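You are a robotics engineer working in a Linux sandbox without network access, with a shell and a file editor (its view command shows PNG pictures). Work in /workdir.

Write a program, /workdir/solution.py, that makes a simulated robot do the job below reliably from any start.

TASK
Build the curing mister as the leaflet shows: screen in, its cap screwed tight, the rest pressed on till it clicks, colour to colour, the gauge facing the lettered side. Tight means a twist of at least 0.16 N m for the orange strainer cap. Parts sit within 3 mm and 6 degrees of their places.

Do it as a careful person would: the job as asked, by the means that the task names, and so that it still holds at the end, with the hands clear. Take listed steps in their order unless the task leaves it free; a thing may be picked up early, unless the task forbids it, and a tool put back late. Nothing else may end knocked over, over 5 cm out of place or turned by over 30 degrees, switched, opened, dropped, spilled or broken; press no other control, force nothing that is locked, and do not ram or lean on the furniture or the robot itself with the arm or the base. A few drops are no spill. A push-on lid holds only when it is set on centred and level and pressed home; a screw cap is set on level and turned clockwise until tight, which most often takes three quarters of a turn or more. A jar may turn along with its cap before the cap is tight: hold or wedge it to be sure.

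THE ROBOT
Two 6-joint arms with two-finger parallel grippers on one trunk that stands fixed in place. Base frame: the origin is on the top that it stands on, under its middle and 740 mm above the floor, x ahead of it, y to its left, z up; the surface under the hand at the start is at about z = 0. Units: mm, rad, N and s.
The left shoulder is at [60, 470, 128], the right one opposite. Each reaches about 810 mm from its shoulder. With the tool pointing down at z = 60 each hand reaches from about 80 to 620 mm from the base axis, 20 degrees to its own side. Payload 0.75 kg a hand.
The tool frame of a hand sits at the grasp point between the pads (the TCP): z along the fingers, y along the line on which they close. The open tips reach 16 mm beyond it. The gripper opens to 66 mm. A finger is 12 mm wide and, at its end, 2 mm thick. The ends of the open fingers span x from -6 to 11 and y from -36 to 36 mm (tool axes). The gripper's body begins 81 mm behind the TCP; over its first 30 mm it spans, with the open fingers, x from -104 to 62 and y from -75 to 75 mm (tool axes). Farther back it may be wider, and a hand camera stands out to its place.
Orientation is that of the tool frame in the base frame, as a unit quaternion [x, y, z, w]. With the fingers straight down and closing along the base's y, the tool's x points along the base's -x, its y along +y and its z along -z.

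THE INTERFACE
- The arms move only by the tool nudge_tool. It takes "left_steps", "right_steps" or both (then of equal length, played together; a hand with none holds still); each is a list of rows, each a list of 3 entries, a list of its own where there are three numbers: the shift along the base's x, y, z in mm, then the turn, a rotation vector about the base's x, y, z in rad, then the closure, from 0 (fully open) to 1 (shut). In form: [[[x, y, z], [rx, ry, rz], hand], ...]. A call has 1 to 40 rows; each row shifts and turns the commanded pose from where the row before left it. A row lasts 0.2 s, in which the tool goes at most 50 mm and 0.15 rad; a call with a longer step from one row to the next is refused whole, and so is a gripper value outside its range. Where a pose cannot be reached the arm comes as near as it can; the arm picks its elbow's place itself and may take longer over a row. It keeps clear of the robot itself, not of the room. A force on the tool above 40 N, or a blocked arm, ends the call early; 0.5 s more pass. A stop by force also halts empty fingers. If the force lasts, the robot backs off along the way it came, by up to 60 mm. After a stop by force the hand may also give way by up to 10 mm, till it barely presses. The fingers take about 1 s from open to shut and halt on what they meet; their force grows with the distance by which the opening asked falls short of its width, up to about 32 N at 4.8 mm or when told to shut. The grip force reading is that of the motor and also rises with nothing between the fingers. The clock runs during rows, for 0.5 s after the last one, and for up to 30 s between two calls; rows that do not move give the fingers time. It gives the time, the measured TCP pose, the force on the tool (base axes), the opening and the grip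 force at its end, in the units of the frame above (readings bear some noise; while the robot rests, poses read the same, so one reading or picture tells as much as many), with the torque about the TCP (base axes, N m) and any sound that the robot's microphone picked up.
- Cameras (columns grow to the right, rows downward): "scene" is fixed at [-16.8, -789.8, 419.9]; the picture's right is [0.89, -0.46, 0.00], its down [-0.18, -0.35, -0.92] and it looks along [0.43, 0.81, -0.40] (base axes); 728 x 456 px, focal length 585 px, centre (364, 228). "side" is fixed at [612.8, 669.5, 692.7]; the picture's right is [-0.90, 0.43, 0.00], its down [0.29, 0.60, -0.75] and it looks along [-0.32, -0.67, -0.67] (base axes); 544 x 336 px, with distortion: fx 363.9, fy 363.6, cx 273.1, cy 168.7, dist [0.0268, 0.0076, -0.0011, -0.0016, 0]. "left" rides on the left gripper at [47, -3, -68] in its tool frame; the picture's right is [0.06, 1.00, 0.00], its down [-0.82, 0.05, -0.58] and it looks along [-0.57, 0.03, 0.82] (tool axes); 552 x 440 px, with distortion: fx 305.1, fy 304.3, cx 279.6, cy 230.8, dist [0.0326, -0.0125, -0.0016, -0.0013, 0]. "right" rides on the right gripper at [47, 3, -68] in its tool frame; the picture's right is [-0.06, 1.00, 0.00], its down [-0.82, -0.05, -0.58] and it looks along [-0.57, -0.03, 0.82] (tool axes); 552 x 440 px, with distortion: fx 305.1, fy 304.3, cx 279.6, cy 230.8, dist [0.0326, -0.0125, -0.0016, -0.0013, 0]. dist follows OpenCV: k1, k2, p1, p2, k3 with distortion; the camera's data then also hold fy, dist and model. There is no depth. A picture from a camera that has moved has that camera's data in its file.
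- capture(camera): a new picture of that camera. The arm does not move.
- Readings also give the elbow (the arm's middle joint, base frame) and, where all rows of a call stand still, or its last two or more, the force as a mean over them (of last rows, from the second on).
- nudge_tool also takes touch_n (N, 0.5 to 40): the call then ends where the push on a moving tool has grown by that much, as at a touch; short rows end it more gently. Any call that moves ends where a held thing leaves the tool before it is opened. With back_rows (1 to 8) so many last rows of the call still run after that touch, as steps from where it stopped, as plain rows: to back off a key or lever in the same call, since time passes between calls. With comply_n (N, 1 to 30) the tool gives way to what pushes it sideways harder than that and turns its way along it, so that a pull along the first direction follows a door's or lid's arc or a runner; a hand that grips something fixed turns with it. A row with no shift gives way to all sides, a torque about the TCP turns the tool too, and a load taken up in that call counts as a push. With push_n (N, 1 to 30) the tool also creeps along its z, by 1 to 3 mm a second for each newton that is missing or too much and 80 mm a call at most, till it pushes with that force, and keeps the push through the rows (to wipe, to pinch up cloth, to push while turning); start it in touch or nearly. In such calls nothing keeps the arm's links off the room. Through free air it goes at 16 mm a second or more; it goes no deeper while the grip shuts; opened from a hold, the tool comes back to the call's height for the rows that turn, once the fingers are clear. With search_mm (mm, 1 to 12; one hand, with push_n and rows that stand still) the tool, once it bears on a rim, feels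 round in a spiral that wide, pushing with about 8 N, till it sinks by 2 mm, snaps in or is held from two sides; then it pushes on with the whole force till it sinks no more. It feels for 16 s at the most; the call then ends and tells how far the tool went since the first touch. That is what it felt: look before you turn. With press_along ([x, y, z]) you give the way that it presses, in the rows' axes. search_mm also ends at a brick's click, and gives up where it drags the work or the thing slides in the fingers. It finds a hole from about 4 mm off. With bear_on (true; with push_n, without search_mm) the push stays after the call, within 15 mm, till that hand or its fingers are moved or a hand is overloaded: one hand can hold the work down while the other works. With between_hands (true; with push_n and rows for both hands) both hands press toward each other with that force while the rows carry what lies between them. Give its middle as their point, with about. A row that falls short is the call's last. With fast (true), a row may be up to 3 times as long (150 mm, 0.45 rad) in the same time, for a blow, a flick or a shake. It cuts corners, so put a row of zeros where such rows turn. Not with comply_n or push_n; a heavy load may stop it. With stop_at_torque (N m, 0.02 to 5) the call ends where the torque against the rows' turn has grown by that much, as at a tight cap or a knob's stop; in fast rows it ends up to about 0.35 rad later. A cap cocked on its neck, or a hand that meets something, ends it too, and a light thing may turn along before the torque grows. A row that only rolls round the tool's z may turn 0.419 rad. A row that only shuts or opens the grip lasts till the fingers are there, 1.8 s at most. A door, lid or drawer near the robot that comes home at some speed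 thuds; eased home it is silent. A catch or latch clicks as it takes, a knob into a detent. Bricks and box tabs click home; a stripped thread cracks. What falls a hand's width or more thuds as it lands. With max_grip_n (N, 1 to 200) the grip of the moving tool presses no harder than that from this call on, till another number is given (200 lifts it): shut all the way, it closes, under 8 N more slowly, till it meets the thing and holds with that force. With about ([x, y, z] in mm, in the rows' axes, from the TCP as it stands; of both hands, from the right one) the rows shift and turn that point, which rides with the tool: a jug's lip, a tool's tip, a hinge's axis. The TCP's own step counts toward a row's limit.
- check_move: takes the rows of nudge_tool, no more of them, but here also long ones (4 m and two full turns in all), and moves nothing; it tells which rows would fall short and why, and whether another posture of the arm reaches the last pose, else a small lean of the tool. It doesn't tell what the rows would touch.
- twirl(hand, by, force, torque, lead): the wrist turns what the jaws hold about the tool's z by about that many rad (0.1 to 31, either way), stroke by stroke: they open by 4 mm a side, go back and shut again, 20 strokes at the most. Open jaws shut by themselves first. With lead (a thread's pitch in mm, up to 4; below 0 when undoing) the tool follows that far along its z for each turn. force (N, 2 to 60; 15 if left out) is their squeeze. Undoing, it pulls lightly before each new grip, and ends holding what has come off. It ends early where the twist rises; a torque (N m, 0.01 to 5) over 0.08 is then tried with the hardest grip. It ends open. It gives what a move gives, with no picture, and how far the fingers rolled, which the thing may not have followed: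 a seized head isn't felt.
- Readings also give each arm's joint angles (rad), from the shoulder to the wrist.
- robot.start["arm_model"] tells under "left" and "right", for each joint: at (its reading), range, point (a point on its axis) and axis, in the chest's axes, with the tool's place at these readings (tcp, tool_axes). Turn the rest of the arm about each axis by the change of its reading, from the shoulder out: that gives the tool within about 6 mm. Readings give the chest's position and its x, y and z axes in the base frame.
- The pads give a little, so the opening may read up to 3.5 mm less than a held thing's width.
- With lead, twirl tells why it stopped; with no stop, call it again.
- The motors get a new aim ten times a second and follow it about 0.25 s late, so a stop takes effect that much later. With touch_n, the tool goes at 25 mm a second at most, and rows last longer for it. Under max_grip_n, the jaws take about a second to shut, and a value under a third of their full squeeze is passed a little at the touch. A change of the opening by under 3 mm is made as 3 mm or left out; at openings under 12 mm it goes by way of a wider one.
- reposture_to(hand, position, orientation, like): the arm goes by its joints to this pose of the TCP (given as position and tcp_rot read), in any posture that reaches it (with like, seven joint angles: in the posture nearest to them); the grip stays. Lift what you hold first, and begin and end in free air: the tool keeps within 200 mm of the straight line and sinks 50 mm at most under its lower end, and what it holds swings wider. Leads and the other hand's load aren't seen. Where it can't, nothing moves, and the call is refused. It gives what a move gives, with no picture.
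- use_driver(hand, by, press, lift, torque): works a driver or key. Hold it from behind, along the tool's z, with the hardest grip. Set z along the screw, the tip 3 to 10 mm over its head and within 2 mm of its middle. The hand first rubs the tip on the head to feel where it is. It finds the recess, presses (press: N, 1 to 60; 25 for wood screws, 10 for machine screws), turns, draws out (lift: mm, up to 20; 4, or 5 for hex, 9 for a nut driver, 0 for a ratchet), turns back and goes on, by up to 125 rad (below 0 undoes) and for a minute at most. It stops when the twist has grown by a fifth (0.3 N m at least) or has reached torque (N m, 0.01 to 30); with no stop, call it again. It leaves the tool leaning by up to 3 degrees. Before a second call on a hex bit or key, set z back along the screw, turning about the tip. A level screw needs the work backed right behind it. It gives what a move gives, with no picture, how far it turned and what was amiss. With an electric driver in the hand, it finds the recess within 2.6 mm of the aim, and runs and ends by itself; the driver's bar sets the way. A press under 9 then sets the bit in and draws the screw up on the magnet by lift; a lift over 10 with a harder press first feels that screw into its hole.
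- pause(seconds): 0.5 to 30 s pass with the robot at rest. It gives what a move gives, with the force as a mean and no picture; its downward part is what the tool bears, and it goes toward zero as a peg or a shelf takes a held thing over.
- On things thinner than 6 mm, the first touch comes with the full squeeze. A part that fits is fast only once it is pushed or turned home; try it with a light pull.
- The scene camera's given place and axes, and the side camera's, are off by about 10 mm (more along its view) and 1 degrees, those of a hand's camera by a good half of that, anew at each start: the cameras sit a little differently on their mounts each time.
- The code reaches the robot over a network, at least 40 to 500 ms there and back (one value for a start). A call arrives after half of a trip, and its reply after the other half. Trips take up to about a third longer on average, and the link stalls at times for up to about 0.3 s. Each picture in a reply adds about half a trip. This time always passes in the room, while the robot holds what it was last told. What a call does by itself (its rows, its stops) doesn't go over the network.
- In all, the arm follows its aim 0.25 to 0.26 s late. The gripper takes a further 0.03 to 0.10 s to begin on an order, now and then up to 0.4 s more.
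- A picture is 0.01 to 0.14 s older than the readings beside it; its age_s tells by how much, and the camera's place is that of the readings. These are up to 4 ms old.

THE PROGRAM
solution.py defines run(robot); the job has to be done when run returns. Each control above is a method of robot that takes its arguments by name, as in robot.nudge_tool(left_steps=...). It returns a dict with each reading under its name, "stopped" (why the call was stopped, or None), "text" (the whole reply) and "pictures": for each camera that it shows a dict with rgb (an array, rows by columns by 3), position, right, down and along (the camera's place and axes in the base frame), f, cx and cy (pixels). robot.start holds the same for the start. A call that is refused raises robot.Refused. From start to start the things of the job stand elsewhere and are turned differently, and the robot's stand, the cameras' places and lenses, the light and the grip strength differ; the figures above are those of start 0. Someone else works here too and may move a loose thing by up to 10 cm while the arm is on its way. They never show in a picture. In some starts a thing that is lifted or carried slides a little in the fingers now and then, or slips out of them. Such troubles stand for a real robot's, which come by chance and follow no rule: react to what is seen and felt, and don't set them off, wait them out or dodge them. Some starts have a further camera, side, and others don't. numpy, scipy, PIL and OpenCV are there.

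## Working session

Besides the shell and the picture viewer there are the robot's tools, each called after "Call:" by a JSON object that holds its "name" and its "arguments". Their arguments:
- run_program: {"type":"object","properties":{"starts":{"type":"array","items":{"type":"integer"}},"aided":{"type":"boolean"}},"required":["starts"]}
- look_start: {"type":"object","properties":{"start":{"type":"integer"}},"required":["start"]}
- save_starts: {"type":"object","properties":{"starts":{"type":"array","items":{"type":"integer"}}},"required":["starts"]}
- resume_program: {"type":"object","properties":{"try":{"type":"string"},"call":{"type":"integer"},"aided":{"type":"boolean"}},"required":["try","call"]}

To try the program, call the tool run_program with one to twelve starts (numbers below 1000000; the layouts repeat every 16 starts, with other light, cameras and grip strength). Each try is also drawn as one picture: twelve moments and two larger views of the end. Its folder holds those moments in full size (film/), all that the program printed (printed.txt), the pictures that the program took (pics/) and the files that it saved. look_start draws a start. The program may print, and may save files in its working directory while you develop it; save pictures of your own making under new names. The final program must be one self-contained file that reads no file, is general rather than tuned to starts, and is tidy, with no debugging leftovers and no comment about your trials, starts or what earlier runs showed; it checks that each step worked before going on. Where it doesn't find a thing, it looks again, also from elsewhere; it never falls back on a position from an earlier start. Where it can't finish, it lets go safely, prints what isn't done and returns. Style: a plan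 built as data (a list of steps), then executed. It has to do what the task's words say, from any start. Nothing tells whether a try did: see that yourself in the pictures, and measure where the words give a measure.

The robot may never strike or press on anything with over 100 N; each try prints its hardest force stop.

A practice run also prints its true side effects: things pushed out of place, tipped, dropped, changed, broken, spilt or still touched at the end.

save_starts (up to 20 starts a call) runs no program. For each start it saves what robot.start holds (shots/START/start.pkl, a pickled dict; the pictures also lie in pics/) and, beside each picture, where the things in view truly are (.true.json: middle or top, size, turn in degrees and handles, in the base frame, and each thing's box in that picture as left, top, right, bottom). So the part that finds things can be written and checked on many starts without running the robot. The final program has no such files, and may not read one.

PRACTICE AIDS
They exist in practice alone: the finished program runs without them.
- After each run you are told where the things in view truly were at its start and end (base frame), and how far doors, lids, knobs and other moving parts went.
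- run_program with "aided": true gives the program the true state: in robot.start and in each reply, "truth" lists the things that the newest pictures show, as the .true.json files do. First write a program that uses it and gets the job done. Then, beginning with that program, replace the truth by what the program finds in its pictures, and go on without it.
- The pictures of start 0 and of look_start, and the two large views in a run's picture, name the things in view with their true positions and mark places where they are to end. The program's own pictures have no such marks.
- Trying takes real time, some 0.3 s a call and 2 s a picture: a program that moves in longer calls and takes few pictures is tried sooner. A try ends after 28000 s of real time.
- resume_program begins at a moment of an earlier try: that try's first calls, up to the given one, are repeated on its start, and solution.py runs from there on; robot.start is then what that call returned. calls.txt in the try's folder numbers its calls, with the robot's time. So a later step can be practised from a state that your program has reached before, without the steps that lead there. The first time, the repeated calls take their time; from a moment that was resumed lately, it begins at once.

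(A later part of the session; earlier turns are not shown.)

```bash
cd /workdir; cat runs/016_start10/log.txt; echo ------; cat runs/016_start3/log.txt
```

```text
   0     0    1  /workdir/runs/016_start10
   0     0    1  get_ready 
  14    18    1  survey 
  14    18    1   find_block 
  16    22    2    take_in> #5 True sup 0.93 n 763 chi 6 moved [19.1 -7.   8.7 -0.6]
  18    25    2    take_in> #6 True sup 0.97 n 657 chi 1 moved [-0.6  1.2 -0.6 -0.7]
  20    31    2    take_in> #7 True sup 0.96 n 808 chi 3 moved [-0.4 -2.2 -0.6 -0.2]
  22    38    2    take_in> #8 True sup 0.94 n 865 chi 2 moved [-1.1  0.6 -0.2 -0.1]
  34    59    3   find_block 
  37    67    3    take_in> #15 True sup 0.90 n 855 chi 2 moved [ 4.9 -6.5 -5.9  1.1]
  39    73    3    take_in> #16 True sup 0.94 n 766 chi 12 moved [-4.3  3.4 -0.   0.3]
  41    79    4    take_in> #17 True sup 0.95 n 728 chi 3 moved [ 2.4 -1.2  0.8 -0.4]
  43    82    4    take_in> #18 True sup 0.94 n 837 chi 2 moved [ 0.3  0.   0.3 -0. ]
  55   103   15   locate> #24 yellow riser 0.82 err [-1.   3.5  1.2] tilt 0/0; green riser 0.76 err [-1.2  3.1  1.7] tilt 0/0; hose tail 0.91 err [-6.3  3.6 -2.5] tilt 97/97; strainer cap 0.91 err [-6.4  1.5 -0.7] tilt 0/0; drain cap 0.94 err [-6.2  0.  -1.5] tilt 0/0; gauge 0.85 err [-7.4  2.2  0.3] tilt 92/91; screen 0.88 err [-5.6  0.8 -1.3] tilt 0/0; green knob 0.88 err [-0.5  0.9  1.4] tilt 0/0; red riser 0.77 err [0.2 3.8 2.6] tilt 78/79; yellow knob 0.86 err [-2.4  0.7  1.8] tilt 0/0; red knob 0.86 err [-0.6  1.9  1.6] tilt 0/0; green nozzle 0.84 err [-0.7  3.2  0.3] tilt 91/90; red nozzle 0.80 err [-1.2  3.   0.8] tilt 90/90; yellow nozzle 0.70 err [-0.6  3.1  2.2] tilt 89/90
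  55   103   15   locate> #24 
  55   103   15  survey> board [349.07  51.78] missing []
  55   103   15  press_on green knob
  55   103   15   inspect green knob
  59   122   15    locate> #26 green knob 0.94 err [-0.2  0.1 -1. ] tilt 1/0
  59   122   16   route> right lean 0 r 14 cost 0.3 spot None
  59   122   16   pick green knob
  62   127   16    judge #27 0.92 moved [-0.9  0.4  0.1 -0.   0.  -0.6] err [-1.   0.5 -0.9] tilt 1/0
  63   129   16    settle> True [ 0.4 -0.2  0.2]
  64   131   16    settle> True [-0.1  0.7  1.1]
  67   135   16    find_in_hand> #28 sup 0.90 n 136 change [-1.  -0.1  0.4  0.1 -1.1  0. ] y -0.1 w 26.9 err [-0.8  0.4 -0.8] tilt 2/0
  67   135   16   lower_onto 
  69   142   16    find_in_hand> #29 sup 0.84 n 125 change [-0.3  0.1  0.4 -0.3 -0.4 -0. ] y -0.0 w 26.9 err [-2.7  2.3 -1. ] tilt 0/2
  69   142   16    take_in> #29 True sup 0.89 n 233 chi 1 moved [-0.5 -0.1  0.8 -0. ]
  71   145   16    find_in_hand> #30 sup 0.88 n 114 change [-0.1  0.1  0.2 -0.3  0.  -0. ] y 0.0 w 26.9 err [-2.3  2.4 -1.6] tilt 0/2
  71   145   16    take_in> #30 True sup 0.91 n 170 chi 7 moved [-0.1  0.3 -0.1 -0.1]
  72   146   16    settle> True [-0.2  0.4 -0.9]
  73   151   16    wiggle_to> over [-0.2  0.3  3.1] entry 10.5 F [2.8, 3.5, 6.0] T [-0.31, 0.15, 0.05] w 26.9
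  73   151   16   press_home lean 2 q2 1.30
  74   152   16    push over [-0.3  0.6  0. ] tilt [ 0.3 -0.2 -0.5] F [9.7, 8.3, 14.7] T [-0.2, 0.34, -0.01] w 26.9
  75   153   16    !! stopped None heard snap
  75   153   16    push over [-0.   0.6 -0.7] tilt [ 0.3 -0.2 -0.1] F [10.9, 11.9, 16.9] T [-0.28, 0.1, -0.11] w 26.9
  75   153   16   press_home> True
  75   153   16   let_go F [10.9, 11.9, 16.9] T [-0.28, 0.1, -0.11] w 26.9
  80   160   16    take_in> #31 True sup 0.96 n 194 chi 4 moved [ 0.2  0.  -0.6 -0.1]
  80   160   16   sits_right> True err [-1.3  2.7 -0.8] tilt 0/0
  80   160   16  press_on> DONE green knob
  80   160   16  press_on red knob
  80   160   16   inspect red knob
  85   173   17    locate> #33 red knob 0.96 err [-0.4  1.3  0.5] tilt 1/0
  85   173   17   route> right lean 12 r 14 cost 0.4 spot None
  85   173   17   pick red knob
  88   179   17    judge #34 0.99 moved [-0.5 -0.2 -1.1 -0.1  0.4 -3.8] err [-0.8  1.1 -0.7] tilt 1/0
  89   182   17    settle> True [ 0.1 -0.2  0.9]
  90   184   17    settle> True [0.5 0.2 0.9]
  93   187   17    find_in_hand> #35 sup 0.83 n 139 change [ 1.3 -0.1 -0.6  0.  -1.6  0. ] y -0.1 w 27.3 err [-0.3  1.   0.3] tilt 3/0
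  93   187   17   lower_onto 
  95   193   18    find_in_hand> #36 sup 0.87 n 136 change [ 0.6  0.1  1.4 -0.9 -0.7  0.2] y 0.1 w 27.3 err [-2.   2.9 -0.2] tilt 1/2
  95   193   18    take_in> #36 True sup 0.96 n 422 chi 3 moved [-0.1 -0.9  0.5 -0. ]
  97   196   18    find_in_hand> #37 sup 0.87 n 126 change [-0.1  0.3  0.  -0.7 -0.5  0.1] y 0.4 w 27.3 err [-2.   2.5 -1. ] tilt 1/3
  97   196   18    take_in> #37 True sup 0.91 n 303 chi 1 moved [-0.  -0.3  0.3 -0. ]
 103   204   18    settle> False [0.6 0.4 0.5]
 104   209   18    wiggle_to> over [-0.2  1.3  2.6] entry 10.5 F [5.7, 8.2, 6.0] T [-0.25, 0.07, -0.04] w 27.3
 104   209   18   press_home lean 10 q2 0.92
 105   210   18    push over [-0.1  1.3  0. ] tilt [ 0.3 -0.1  0.1] F [10.5, 15.6, 17.1] T [-0.27, 0.42, -0.01] w 27.3
 106   211   18    push over [0.  1.2 0.5] tilt [ 0.1 -0.1 -0. ] F [-7.0, -11.8, 7.4] T [0.43, -0.08, 0.06] w 27.3
 107   213   18    !! stopped None heard snap
 107   213   18    push over [-0.2  1.2 -0.5] tilt [ 0.2 -0.1 -0. ] F [0.9, -0.8, 15.9] T [0.58, -0.08, 0.09] w 27.3
 107   213   18   press_home> True
 107   213   18   let_go F [0.9, -0.8, 15.9] T [0.58, -0.08, 0.09] w 27.3
 112   219   18    take_in> #38 True sup 0.91 n 434 chi 1 moved [-0.2 -0.2  0.2  0. ]
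 112   219   18   sits_right> False err [-2.7  2.5 -0.7] tilt 0/0
 112   219   18  press_on> DONE red knob
 112   219   18  press_on drain cap
 112   219   18   inspect drain cap
 117   232   19    locate> #40 drain cap 0.94 err [-6.1 -0.2 -1.4] tilt 0/0
 117   232   19   route> left lean 24 r 9 cost 1.4 spot None
 117   232   19   pick drain cap
 120   241   19    judge #41 1.00 moved [-0.3  0.4  0.3 -0.   0.1  3. ] err [-6.4  0.2 -1.1] tilt 0/0
 121   244   19    settle> True [-0.8  0.4 -0.8]
 122   245   19    settle> True [-0.5 -0.3  1.2]
 125   249   19    find_in_hand> #42 sup 1.00 n 87 change [-0.5  0.  -0.5 -0.1 -1.5  0. ] y 0.0 w 17.2 err [-5.7  0.5 -0.8] tilt 1/1
 125   249   19   lower_onto 
 127   257   19    find_in_hand> #43 sup 0.93 n 91 change [ 0.1 -0.  -0.2  0.2 -0.5 -0.1] y -0.0 w 17.6 err [-3.8  1.9 -0.3] tilt 0/2
 127   257   19    take_in> #43 True sup 0.92 n 334 chi 0 moved [-0.4  0.1 -0.1  0. ]
 129   259   20    find_in_hand> #44 sup 0.95 n 85 change [-0.   0.  -0.   0.  -0.4 -0. ] y -0.0 w 17.6 err [-3.8  1.5 -0.4] tilt 0/2
 129   259   20    take_in> #44 True sup 0.88 n 290 chi 0 moved [-0.1 -0.   0.   0. ]
 131   262   20    settle> True [-0.1 -0.4 -0.4]
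 132   267   20    wiggle_to> over [ 0.3 -0.3  4.2] entry 10.5 F [0.5, -0.5, 3.6] T [-0.05, 0.03, 0.06] w 17.6
 132   267   20   press_home lean 22 q2 1.84
 133   268   20    push over [ 0.8 -0.3  0.8] tilt [ 0.1  0.  -0.4] F [2.9, -3.2, 12.6] T [0.34, 0.27, 0.0] w 17.6
 134   269   20    !! stopped None heard snap
 134   269   20    push over [ 0.1 -0.6 -0.2] tilt [ 0.3  0.2 -0.3] F [0.4, 1.2, 12.2] T [-0.47, -0.33, 0.05] w 17.6
 134   269   20   press_home> True
 134   269   20   let_go F [0.4, 1.2, 12.2] T [-0.47, -0.33, 0.05] w 17.6
 139   276   20    take_in> #45 True sup 0.90 n 473 chi 1 moved [0.  0.1 0.2 0. ]
 139   276   20   sits_right> True err [-3.6  2.7 -0.1] tilt 0/0
 139   276   20  press_on> DONE drain cap
 140   280   20  END
------
   0     0    1  /workdir/runs/016_start3
   0     0    1  get_ready 
  14    17    1  survey 
  14    17    1   find_block 
  17    21    2    take_in> #5 True sup 0.92 n 662 chi 1 moved [-0.5 -8.3  5.1  0.3]
  20    25    2    take_in> #6 True sup 0.92 n 797 chi 2 moved [ 0.4 -4.5 -1.1  1. ]
  23    34    2    take_in> #7 True sup 0.90 n 789 chi 2 moved [-0.5 -1.7  0.3  0.1]
  26    37    2    take_in> #8 True sup 0.92 n 825 chi 1 moved [ 0.3 -0.2  0.   0.1]
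  44    58    3   find_block 
  48    70    3    take_in> #15 True sup 0.91 n 866 chi 3 moved [-2.2  9.9  5.3  1.1]
  51    78    3    take_in> #16 True sup 0.96 n 829 chi 9 moved [ 8.7  1.1  3.1 -0.1]
  54    85    4    take_in> #17 True sup 0.90 n 779 chi 9 moved [ 1.  -0.2 -0.5  0.1]
  57    92    4    take_in> #18 True sup 0.96 n 897 chi 2 moved [-0.2  0.4  0.5 -0.1]
  75   116   15   locate> #24 green riser 0.83 err [-3.6  0.3  0.7] tilt 0/0; strainer cap 0.95 err [-6.4  1.4 -2.1] tilt 0/0; hose tail 0.93 err [-5.3 -0.2 -2.2] tilt 96/97; drain cap 0.97 err [-5.7  1.  -0.2] tilt 0/0; red riser 0.82 err [-3.6 -0.4 -1.1] tilt 104/105; screen 0.89 err [-6.2  0.3 -3.4] tilt 1/0; yellow riser 0.75 err [-3.3 -0.3 -1.9] tilt 0/0; red knob 0.87 err [-4.5 -1.   0.2] tilt 0/0; green knob 0.85 err [-3.4 -0.4 -3.5] tilt 0/0; yellow knob 0.84 err [-8.2 -1.3 -1.3] tilt 93/94; yellow nozzle 0.83 err [-2.1  1.1 -3.3] tilt 97/90; green nozzle 0.83 err [-2.9  1.8 -1.5] tilt 88/90; gauge 0.76 err [-4.7  0.  -0.3] tilt 90/91; red nozzle 0.75 err [-1.3 -1.  -6. ] tilt 88/90
  75   116   15   locate> #24 
  75   116   15  survey> board [347.3 127.8] missing []
  75   116   15  press_on green riser
  75   116   15   inspect green riser
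  81   140   16    locate> #26 green riser 0.80 err [-4.5  1.1  0.8] tilt 0/0
  81   140   16   route> right lean 34 r 10 cost 1.7 spot None
  81   140   16   pick green riser
  85   152   16    judge #27 0.75 moved [ 1.1  1.   1.  -0.5 -0.4  0.1] err [-3.8  2.7  1.8] tilt 1/0
  88   156   16    settle> False [-0.9 -1.2 -2.8]
  89   158   16    settle> True [ 0.4  1.  -0.3]
  92   162   17    find_in_hand> #28 sup 0.91 n 184 change [-0.1  0.2 -0.2 -0.2  1.6  0.1] y 0.2 w 19.9 err [-3.6  0.5  1.5] tilt 1/0
  92   162   17   lower_onto 
  94   170   17    find_in_hand> #29 sup 0.86 n 184 change [-0.  -0.1  0.4  0.3  0.7 -0.2] y 0.1 w 19.9 err [-6.7  0.8  1.3] tilt 1/1
  94   170   17    take_in> #29 True sup 0.91 n 403 chi 1 moved [-0.1  0.9  0.6 -0. ]
  96   172   17    find_in_hand> #30 sup 0.88 n 183 change [-0.  -0.  -0.4  0.1 -0.4 -0.1] y 0.0 w 19.9 err [-7.1  0.   1. ] tilt 0/1
  96   172   17    take_in> #30 True sup 0.85 n 229 chi 7 moved [ 0.5  0.2  1.  -0.1]
  98   175   17    settle> True [0.3 0.5 0.6]
  99   180   17    wiggle_to> over [-0.  -0.6  3.8] entry 10.5 F [-2.6, 1.5, 5.9] T [-0.4, -0.07, -0.12] w 19.6
  99   180   17   press_home lean 36 q2 1.83
 100   181   17    push over [-0.2 -0.8  2.9] tilt [-0.   0.  -0.1] F [-2.9, -5.7, 10.4] T [0.24, 0.05, 0.06] w 19.6
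 101   182   17    push over [-0.1 -0.8  2.6] tilt [0.  0.2 0. ] F [-0.8, 3.6, 15.1] T [0.01, -0.15, 0.07] w 19.6
 102   183   17    !! stopped None heard snap
 102   183   17    push over [0.9 0.2 1.3] tilt [-0.2  0.1 -0.1] F [1.0, 20.1, 22.5] T [-0.39, -0.03, -0.19] w 19.6
 102   183   17   press_home> True
 102   183   17   let_go F [1.0, 20.1, 22.5] T [-0.39, -0.03, -0.19] w 19.6
 107   189   17    take_in> #31 True sup 0.90 n 282 chi 2 moved [ 0.1 -0.1 -0.1  0. ]
 107   189   17   sits_right> True err [-6.5  0.3 -0.1] tilt 0/0
 107   189   17  press_on> DONE green riser
 107   189   17  press_on green nozzle
 107   189   17   inspect green nozzle
 112   201   18    locate> #33 green nozzle 0.89 err [-5.   1.8  0.4] tilt 89/90
 112   201   19   route> right lean -64 r 10 cost 6.5 spot None
 112   201   19   pick green nozzle
 115   210   19    judge #34 0.91 moved [ 0.4  0.8 -0.7 -0.4  0.7  0.1] err [-4.7  2.6 -0.1] tilt 88/90
 117   213   19    settle> True [ 0.3  0.  -0.1]
 120   217   19    settle> True [ 0.4 -0.1 -0.3]
 123   220   19    find_in_hand> #35 sup 0.80 n 104 change [ 0.1  0.  -1.   0.1  0.7  0.2] y 0.0 w 17.4 err [-5.8  1.8  1.7] tilt 88/90
 123   220   19   lower_onto 
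 125   227   19    find_in_hand> #36 sup 0.79 n 104 change [-0.  -0.1 -0.   0.   0.1  0.1] y -0.0 w 17.4 err [-5.6 -1.4 -0. ] tilt 1/3
 125   227   19    take_in> #36 True sup 0.91 n 297 chi 5 moved [-0.6 -0.6 -0.8  0.1]
 127   230   19    find_in_hand> #37 sup 0.77 n 105 change [ 0.  -0.  -0.   0.1  0.1  0.1] y -0.1 w 17.4 err [-6.  -1.5  0.8] tilt 1/2
 127   230   19    take_in> #37 True sup 0.93 n 268 chi 3 moved [-0.4 -0.3 -1.5  0. ]
 128   231   19    settle> True [ 0.1 -0.5 -0.8]
 129   236   19    wiggle_to> over [ 0.7 -0.5  6.4] entry 10.0 F [1.1, 0.0, 8.1] T [-0.19, 0.19, 0.46] w 17.4
 129   236   19   press_home lean 64 q2 1.04
 130   237   19    !! stopped None heard snap
 130   237   19    push over [ 0.9 -0.5  0.7] tilt [-0.1 -0.1 -0.1] F [1.2, 0.0, 12.5] T [-0.13, 0.38, 0.45] w 17.4
 130   237   19   press_home> True
 130   237   19   let_go F [1.2, 0.0, 12.5] T [-0.13, 0.38, 0.45] w 17.4
 135   243   20    take_in> #38 True sup 0.88 n 367 chi 1 moved [-0.  -0.3  0.1 -0. ]
 135   243   20   sits_right> True err [-6.4 -1.8 -0.2] tilt 0/2
 135   243   20  press_on> DONE green nozzle
 136   247   20  END
```

```bash
cd /workdir; cat src/10_geometry.py src/20_shapes.py src/25_parts.py
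```

```text
"""Builds the curing mister with two arms, guided by the hand cameras.

Poses are 4x4 matrices (mm, base frame). A part's own frame has its origin in the mouth of its
socket and z along its axis, pointing up once it is fitted.
"""
from dataclasses import dataclass
from functools import cached_property

import cv2
import numpy as np
from scipy.spatial import ConvexHull
from scipy.spatial.transform import Rotation

DEG = np.pi / 180
X, Y, Z = 0, 1, 2
RANDOM = np.random.default_rng(1)


# ---------------------------------------------------------------- geometry

def shift(x=0.0, y=0.0, z=0.0):
    """Translation; like the other helpers here it also works on stacks."""
    offset = np.stack(np.broadcast_arrays(x, y, z), -1)
    pose = np.tile(np.eye(4), offset.shape[:-1] + (1, 1))
    pose[..., :3, 3] = offset
    return pose


def turn(axis, angle):
    pose = np.tile(np.eye(4), np.shape(angle) + (1, 1))
    i, j = (axis + 1) % 3, (axis + 2) % 3
    pose[..., i, i] = pose[..., j, j] = np.cos(angle)
    pose[..., j, i] = np.sin(angle)
    pose[..., i, j] = -np.sin(angle)
    return pose


def frame(rotation, position):
    pose = np.eye(4)
    pose[:3, :3], pose[:3, 3] = rotation, position
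    return pose


def inv(pose):
    back = pose.copy()
    back[..., :3, :3] = np.swapaxes(pose[..., :3, :3], -1, -2)
    back[..., :3, 3:] = -back[..., :3, :3] @ pose[..., :3, 3:]
    return back


def rotate(pose, vectors):
    return vectors @ np.swapaxes(pose[..., :3, :3], -1, -2)


def apply(pose, points):
    return rotate(pose, points) + (pose[..., None, :3, 3] if pose.ndim > 2 else pose[:3, 3])


def norm(vectors):
    return np.sqrt((np.asarray(vectors) ** 2).sum(-1))


def unit(vectors):
    return vectors / np.maximum(norm(vectors), 1e-9)[..., None]


def wrap(angle):
    return (angle + np.pi) % (2 * np.pi) - np.pi


def moved(pose, step):
    """The pose shifted by step[:3] and turned about its origin by step[3:], in the outer axes."""
    return frame(cv2.Rodrigues(np.array(step[3:], float))[0] @ pose[:3, :3], pose[:3, 3] + step[:3])


def between(start, end):
    """The step that moves start to end."""
    spin = Rotation.from_matrix(end[:3, :3] @ start[:3, :3].T).as_rotvec()
    return np.r_[end[:3, 3] - start[:3, 3], spin]


def tilt_of(pose):
    """Angle between the pose's z axis and straight up."""
    return np.arccos(np.clip(pose[..., 2, 2], -1, 1))


def heading(vector):
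    return np.arctan2(vector[..., 1], vector[..., 0])


# ---------------------------------------------------------------- arm kinematics

UPPER_ARM, FOREARM, HAND, ELBOW_CRANK = 305.9, 300.0, 199.7, 0.196
SIDES = {"left": -1, "right": 1}
JOINT_LOW = np.array([-2.2, -1.5, 0.65, -1.9, 0.22, -2.85])
JOINT_HIGH = np.array([2.9, 1.15, 2.85, 1.9, 2.10, 2.85])


def shoulder(side):
    return np.array([60.0, -470.0 * side, 128.0])


def links(side, joints):
    """Frames of the elbow, the wrist and the tool."""
    q = np.moveaxis(joints, -1, 0)
    waist = shift(*shoulder(side)) @ turn(Z, side * q[0])
    elbow = waist @ turn(Y, q[1] + ELBOW_CRANK) @ shift(z=UPPER_ARM) @ turn(Y, q[2] - ELBOW_CRANK)
    wrist = elbow @ shift(z=FOREARM) @ turn(Z, side * q[3]) @ turn(Y, q[4])
    return elbow, wrist, wrist @ turn(Z, side * q[5]) @ shift(z=HAND)


def forward(side, joints):
    return links(side, joints)[2]


def inverse(side, tool):
    """Joint angles for a tool pose; out of reach, those of the stretched arm."""
    wrist = tool[..., :3, 3] - HAND * tool[..., :3, 2] - shoulder(side)
    cosine = (norm(wrist) ** 2 - UPPER_ARM ** 2 - FOREARM ** 2) / (2 * UPPER_ARM * FOREARM)
    bend = np.arccos(np.clip(cosine, -1, 1))
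    lift = (np.arctan2(norm(wrist[..., :2]), wrist[..., 2])
            - np.arctan2(FOREARM * np.sin(bend), UPPER_ARM + FOREARM * np.cos(bend)))
    rest = turn(Y, -lift - bend) @ turn(Z, -heading(wrist)) @ tool
    return np.stack([side * heading(wrist), lift - ELBOW_CRANK, bend + ELBOW_CRANK,
                     side * heading(rest[..., :2, 2]), tilt_of(rest),
                     side * np.arctan2(rest[..., 2, 1], -rest[..., 2, 0])], -1)


def within_limits(joints, margin=0.0):
    return ((joints > JOINT_LOW + margin) & (joints < JOINT_HIGH - margin)).all(-1)


def jacobian(side, joints):
    tool = forward(side, joints)
    return np.array([between(tool, other) for other in forward(side, joints + 1e-5 * np.eye(6))]).T / 1e-5
# ---------------------------------------------------------------- shapes

MATERIALS = ["other", "red", "yellow", "green", "blue", "orange", "black", "white", "steel", "mesh",
             "brass", "block", "wood", "finger"]


def cone(material, low, high, radius, top_radius=None, at=(0, 0, 0), axis=(0, 0, 1)):
    """A cylinder or cut cone: base point, axis, length, both radii, material."""
    return np.r_[np.add(at, np.multiply(axis, low)), axis, high - low, radius, top_radius or radius,
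                 MATERIALS.index(material)]


class Shape:
    """A solid made of cones and convex hulls, with sample points on its edges and faces."""

    def __init__(self, cones=(), hulls=(), edge_step=1.5, face_step=4.0):
        self.cones = np.array(cones, float).reshape(-1, 10)
        self.hulls = [(MATERIALS.index(material), ConvexHull(corners)) for material, corners in hulls]
        self.planes = [np.unique(hull.equations.round(5), axis=0) for _, hull in self.hulls]
        self.edge_step, self.face_step = edge_step, face_step

    @staticmethod
    def _ring(axis, radius, step):
        angles = np.linspace(0, 2 * np.pi, max(8, int(2 * np.pi * radius / step)), endpoint=False)[:, None]
        first = unit(np.cross(axis, [1, 0.1, 0]))
        return np.cos(angles) * first + np.sin(angles) * np.cross(axis, first)

    @cached_property
    def creases(self):
        """Rows of point and direction along all sharp edges."""
        rows = []
        for piece in self.cones:
            base, axis = piece[:3], piece[3:6]
            for height, radius in ((0, piece[7]), (piece[6], piece[8])):
                ring = self._ring(axis, radius, self.edge_step)
                rows.append(np.c_[base + axis * height + radius * ring, np.cross(axis, ring)])
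        for _, hull in self.hulls:
            for face, corner in np.ndindex(hull.neighbors.shape):
                other = hull.neighbors[face, corner]
                if other > face and hull.equations[face, :3] @ hull.equations[other, :3] < 0.9999:
                    start, end = hull.points[np.delete(hull.simplices[face], corner)]
                    count = int(norm(end - start) / (2 * self.edge_step)) + 1
                    points = start + (end - start) * (np.arange(count)[:, None] + 0.5) / count
                    rows.append(np.c_[points, np.tile(unit(end - start), (count, 1))])
        return np.vstack(rows)

    def outline(self, eye):
        """The creases and the cones' flanks as seen from a point in the shape's frame."""
        rows = [self.creases]
        for piece in self.cones:
            base, axis, length, radius = piece[:3], piece[3:6], piece[6], piece[7]
            slope, height = (piece[8] - radius) / length, (eye - base) @ axis
            across = eye - base - height * axis
            cosine = (radius + slope * height) / (norm(across) + 1e-9)
            count = int(length / self.edge_step * 1.5)
            if abs(cosine) < 0.98 and count > 1:
                heights = (np.arange(count)[:, None] + 0.5) / count * length
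                for sine in np.sqrt(1 - cosine ** 2) * np.array([-1, 1]):
                    out = unit(across) * cosine + np.cross(axis, unit(across)) * sine
                    rows.append(np.c_[base + axis * heights + out * (radius + slope * heights),
                                      np.tile(unit(axis + slope * out), (count, 1))])
        return np.hsplit(np.vstack(rows), 2)

    @cached_property
    def skin(self):
        """Points, normals, areas and materials of samples of the outer surface."""
        rows, step = [], self.face_step

        def add(points, normals, area, material):
            rows.append(np.c_[points, np.broadcast_to(normals, points.shape),
                              np.tile([area / len(points), material], (len(points), 1))])

        for piece in self.cones:
            base, axis, (length, low, high, material) = piece[:3], piece[3:6], piece[6:]
            count = max(1, round(length / step))
            for share in (np.arange(count) + 0.5) / count:
                radius = low + share * (high - low)
                ring = self._ring(axis, radius, step * 1.3)
                add(base + axis * share * length + ring * radius, unit(ring + axis * (low - high) / length),
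                    2 * np.pi * radius * np.hypot(length, low - high) / count, material)
            for height, radius, way in ((0, low, -1), (length, high, 1)):
                count = max(1, round(radius / step))
                for inner in (np.arange(count) + 0.5) / count * radius:
                    add(base + axis * height + inner * self._ring(axis, inner, step * 1.3), way * axis,
                        2 * np.pi * inner * radius / count, material)
        for material, hull in self.hulls:
            for corners, plane in zip(hull.points[hull.simplices], hull.equations):
                area = norm(np.cross(corners[1] - corners[0], corners[2] - corners[0])) / 2
                if area > step ** 2:
                    add(RANDOM.dirichlet([1, 1, 1], int(area / step ** 2 / 3) + 1) @ corners, plane[:3], area, material)
        rows = np.vstack(rows)
        rows = rows[~self.contains(rows[:, :3] + 0.3 * rows[:, 3:6])]
        return rows[:, :3], rows[:, 3:6], rows[:, 6], rows[:, 7].astype(int)

    @cached_property
    def convex_pieces(self):
        """Corner points of each convex piece."""
        rings = [self._ring(piece[3:6], 1, 0.4) for piece in self.cones]
        return [np.vstack([piece[:3] + ring * piece[7], piece[:3] + piece[3:6] * piece[6] + ring * piece[8]])
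                for piece, ring in zip(self.cones, rings)] + [hull.points for _, hull in self.hulls]

    def contains(self, points):
        inside = np.zeros(len(points), bool)
        for piece in self.cones:
            height = (points - piece[:3]) @ piece[3:6]
            radius = piece[7] + (piece[8] - piece[7]) * height / piece[6]
            inside |= (height > 0) & (height < piece[6]) & (norm(points - piece[:3]) ** 2 < radius ** 2 + height ** 2)
        for planes in self.planes:
            inside |= (points @ planes[:, :3].T + planes[:, 3] < 0).all(1)
        return inside


def cast(scene, rays):
    """Depth, material and scene index of what unit rays from the origin hit in [(shape, pose)]."""
    depth, material, item = np.full(len(rays), np.inf), np.zeros(len(rays), int), np.full(len(rays), -1)
    cones = np.vstack([np.c_[apply(pose, shape.cones[:, :3]), rotate(pose, shape.cones[:, 3:6]),
                             shape.cones[:, 6:], np.full(len(shape.cones), index)]
                       for index, (shape, pose) in enumerate(scene)])
    middle = cones[:, :3] + cones[:, 3:6] * cones[:, 6:7] / 2
    bound = norm(middle) ** 2 - cones[:, 6] ** 2 / 4 - cones[:, 7:9].max(1) ** 2
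    which, ray = np.nonzero(middle @ rays.T > np.sqrt(np.maximum(bound, 0))[:, None])
    cones, way = cones[which], rays[ray]
    base, axis, length = cones[:, :3], cones[:, 3:6], cones[:, 6]
    along, offset = (way * axis).sum(1) + 1e-12, (base * axis).sum(1)
    slope = (cones[:, 8] - cones[:, 7]) / length
    radius = cones[:, 7] - slope * offset
    a = 1 - along ** 2 * (1 + slope ** 2) + 1e-12
    b = along * offset - (way * base).sum(1) - radius * slope * along
    square = b ** 2 - a * (norm(base) ** 2 - offset ** 2 - radius ** 2)
    first, second = (-b - np.sqrt(abs(square))) / a, (-b + np.sqrt(abs(square))) / a
    caps = np.array([offset, offset + length]) / along
    near = np.maximum(np.where((a > 0) | (slope * along > 0), first, -np.inf), caps.min(0))
    far = np.minimum(np.where((a > 0) | (slope * along <= 0), second, np.inf), caps.max(0))
    hits = np.nonzero((square > 0) & (near < far) & (near > 0))[0]
    hits = hits[np.argsort(-near[hits])]
    depth[ray[hits]], material[ray[hits]], item[ray[hits]] = near[hits], cones[hits, 9], cones[hits, 10]
    for index, (shape, pose) in enumerate(scene):
        for (hull_material, _), planes in zip(shape.hulls, shape.planes):
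            normals = rotate(pose, planes[:, :3])
            facing = normals @ rays.T + 1e-12
            reach = (normals @ pose[:3, 3] - planes[:, 3])[:, None] / facing
            near, far = np.where(facing < 0, reach, -np.inf).max(0), np.where(facing > 0, reach, np.inf).min(0)
            hits = (near < far) & (near > 0) & (near < depth)
            depth[hits], material[hits], item[hits] = near[hits], hull_material, index
    return depth, material, item


def finger_shape(side):
    """One finger in the tool frame, with the gripper shut."""
    tip = [(7.4, 17), (-2.5, 17), (1.3, -1)]
    profiles = [tip + [(15.7, -25), (5.7, -25)], [(15.7, -25), (5.7, -25), (8.8, -42), (18.2, -38)],
                [(18.2, -38), (8.8, -42), (18, -51), (24.9, -45), (26.2, -51), (21.7, -57), (17, -55)],
                [(2.5, 17)] + tip[1:] + [(-17.6, -48.3), (-26.3, -48.3)],
                [(-17.6, -48.3), (-26.3, -48.3), (-31, -62), (-23, -62)],
                [(21.7, -57), (17, -55), (-25, -60), (-25, -75), (18, -75)]]
    return Shape(hulls=[("finger", [(x, side * (PAD_SLOPE * (FINGER_TIP - z) + thickness), z) for x, z in profile
                                    for thickness in (0, min(20, 1.9 + 0.44 * (FINGER_TIP - z)))])
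                        for profile in profiles], edge_step=0.6)


FINGER_TIP, PAD_SLOPE, PAD = 17.0, 0.102, np.array([2.5, 0, 11])
FINGERS = {side: finger_shape(side) for side in (1, -1)}


def finger_outline(width):
    """Points and directions along the finger edges that stand out against any background."""
    points, ways = [], []
    for side in (1, -1):
        def corner(x, z, outer=False):
            back = FINGER_TIP - z
            return np.array([x, side * (width / 2 + (1.9 + 0.442 * back if outer else PAD_SLOPE * back)), z])

        for start, end, way, shares in ((corner(7.4, 17), corner(-2.5, 17), -1, np.linspace(0.2, 0.8, 8)),
                                        (corner(-2.5, 17), corner(-25.1, -45), -1, np.linspace(0.04, 0.9, 25)),
                                        (corner(7.4, 17, True), corner(15.8, -25, True), 1, np.linspace(0.04, 0.9, 25))):
            points.append(start + (end - start) * shares[:, None])
            ways.append(np.tile(unit(end - start) * way * side, (len(shares), 1)))
    return np.vstack(points), np.vstack(ways)


def finger_scene(tool, width):
    return [(shape, tool @ shift(y=side * width / 2)) for side, shape in FINGERS.items()]
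# ---------------------------------------------------------------- the board, the block and the parts

BOARD_TOP, BOARD_HALF = 12.0, np.array([165, 420])
PEGS = [(62, y) for y in (-365, -295, -225, 235, 320)]
BLOCK_TOP, BLOCK_HALF, WASHER, SPIGOT_LENGTH = 37.0, np.array([150, 55]), 3.0, 10.5
WELL, WELL_TOP = (-116, 24), 22.0
SPIGOTS = {"gauge": (-46, 30, 4.9, "steel"), "drain cap": (-119, -36, 3.9, "black"), "hose tail": (-51, -31, 4.9, "blue"),
           "red riser": (14, 30, 4.9, "red"), "yellow riser": (67, 30, 4.9, "yellow"), "green riser": (120, 30, 4.9, "green"),
           "red knob": (14, -31, 3.9, "red"), "yellow knob": (67, -31, 3.9, "yellow"), "green knob": (120, -31, 3.9, "green")}


def slab(half, profile):
    return [(sx * (half[0] - inset), sy * (half[1] - inset), z) for sx in (-1, 1) for sy in (-1, 1) for inset, z in profile]


def block_shape(fitted=()):
    """The block and the parts on it. The origin is the middle of the top face; the lettered side faces -y."""
    cones = [cone("brass", 0, WELL_TOP, 16.4, at=WELL + (0,))]
    hulls = [("block", slab(BLOCK_HALF, ((2, 0), (0, -2), (0, -23.5), (1.5, -25))))]
    for x, y, radius, colour in SPIGOTS.values():
        cones.append(cone("brass", WASHER, WASHER + SPIGOT_LENGTH, radius, at=(x, y, 0)))
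        if colour == "steel":
            hulls.append((colour, [(x + 12.4 * np.cos(a), y + 12.4 * np.sin(a), z)
                                   for a in np.arange(6) * 60 * DEG for z in (0, WASHER)]))
        else:
            cones.append(cone(colour, 0, WASHER, 12.45, at=(x, y, 0)))
    for part in fitted:
        cones += list(part.shape.cones + np.r_[part.seat, np.zeros(7)])
    return Shape(cones, hulls, edge_step=2.2, face_step=7.0)


BOARD = Shape([cone("wood", 0, 12, 4.5, at=peg + (0,)) for peg in PEGS],
              [("wood", slab(BOARD_HALF, ((1, 0), (0, -1), (0, -BOARD_TOP))))], edge_step=4.0, face_step=18.0)


@dataclass(eq=False)
class Part:
    """seat: where its origin belongs on the block; entry: how far above that it first meets its spigot or well.

    grips: (height, radius, spin) of the places to hold it; lying: its tilt when it lies; bore: its socket's radius.
    """
    name: str
    shape: Shape
    colours: tuple
    length: float
    grips: tuple
    seat: tuple
    entry: float = SPIGOT_LENGTH
    lying: float = 90 * DEG
    bore: float = 0.0
    round: bool = True
    reversible: bool = False
    stands_on_head: bool = False
    confirmed: bool = False
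    pose: np.ndarray = None
    held: bool = False
    fitted: bool = False

    def middle(self, pose=None):
        pose = self.pose if pose is None else pose
        return pose[..., :3, 3] + pose[..., :3, 2] * self.length / 2


def make_parts():
    """All the parts by name, those that are hardest to mistake first."""
    def on_spigot(name, height=0.0):
        return SPIGOTS[name][:2] + (WASHER + height,)

    risers, knobs, nozzles = [], [], []
    for colour, length in (("red", 78), ("yellow", 103), ("green", 128)):
        riser = [cone(colour, 0, 17.5, 10.5), cone("white", 17.5, length - 14.5, 6.9),
                 cone("white", length - 14.5, length - 10, 8.6), cone("brass", length - 10, length, 3.9)]
        knob = [cone(colour, 0, 12.4, 9.6), cone(colour, 12.4, 15.4, 9.6, 14.4), cone(colour, 15.4, 25.8, 14.4),
                cone(colour, 25.8, 27, 14.4, 12.5)]
        nozzle = [cone(colour, 0, 18.8, 9.5), cone(colour, 18.8, 23, 9.5, 5), cone("brass", 23, 28, 3.8)]
        risers.append(Part(colour + " riser", Shape(riser, face_step=5.0), (colour,), length, ((11, 10.5, 0),),
                           on_spigot(colour + " riser"), lying=91.5 * DEG))
        knobs.append(Part(colour + " knob", Shape(knob), (colour,), 27, ((20.5, 14.4, 0),),
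                          on_spigot(colour + " knob"), lying=93 * DEG, stands_on_head=True))
        nozzles.append(Part(colour + " nozzle", Shape(nozzle, face_step=3.5), (colour,), 28, ((11, 9.5, 0),),
                            on_spigot(colour + " riser", length - 10), entry=10))
    dial = dict(at=(0, 0, 40), axis=(0, 1, 0))
    gauge = [cone("steel", 0, 17.8, 10.5), cone("steel", 17.8, 21, 4.1), cone("black", -8.9, 8.9, 20, **dial),
             cone("white", -9.1, -8.9, 17.5, **dial)]
    screen = [cone("white", 0, 4, 11.5), cone("mesh", 4, 38, 10.9), cone("white", 38, 42, 11.5)]
    others = [Part("strainer cap", Shape([cone("orange", 0, 40, 20.9), cone("orange", 40, 42, 20.9, 18.5)], face_step=6.0),
                   ("orange",), 42, ((30, 20.9, 0),), WELL + (6,), entry=WELL_TOP - 6, bore=17),
              Part("gauge", Shape(gauge, face_step=5.0), ("black", "steel"), 60, ((40, 20, 90), (40, 20, -90), (40, 8.9, 0), (40, 8.9, 180)),
                   on_spigot("gauge"), lying=92 * DEG, round=False),
              Part("hose tail", Shape([cone("blue", 0, 17.6, 10.5), cone("blue", 17.6, 46, 7.7, 6.5)]), ("blue",), 46,
                   ((11, 10.5, 0),), on_spigot("hose tail"), lying=97 * DEG),
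              Part("screen", Shape(screen), ("white", "mesh"), 42, ((33, 11, 0),), WELL + (2,), entry=WELL_TOP - 2, reversible=True),
              Part("drain cap", Shape([cone("black", 0, 19.2, 9.45), cone("black", 19.2, 20, 9.45, 8.2)], face_step=3.0),
                   ("black",), 20, ((12, 9.45, 0),), on_spigot("drain cap"), bore=4.3)]
    return {part.name: part for part in risers + knobs + nozzles + others}
```

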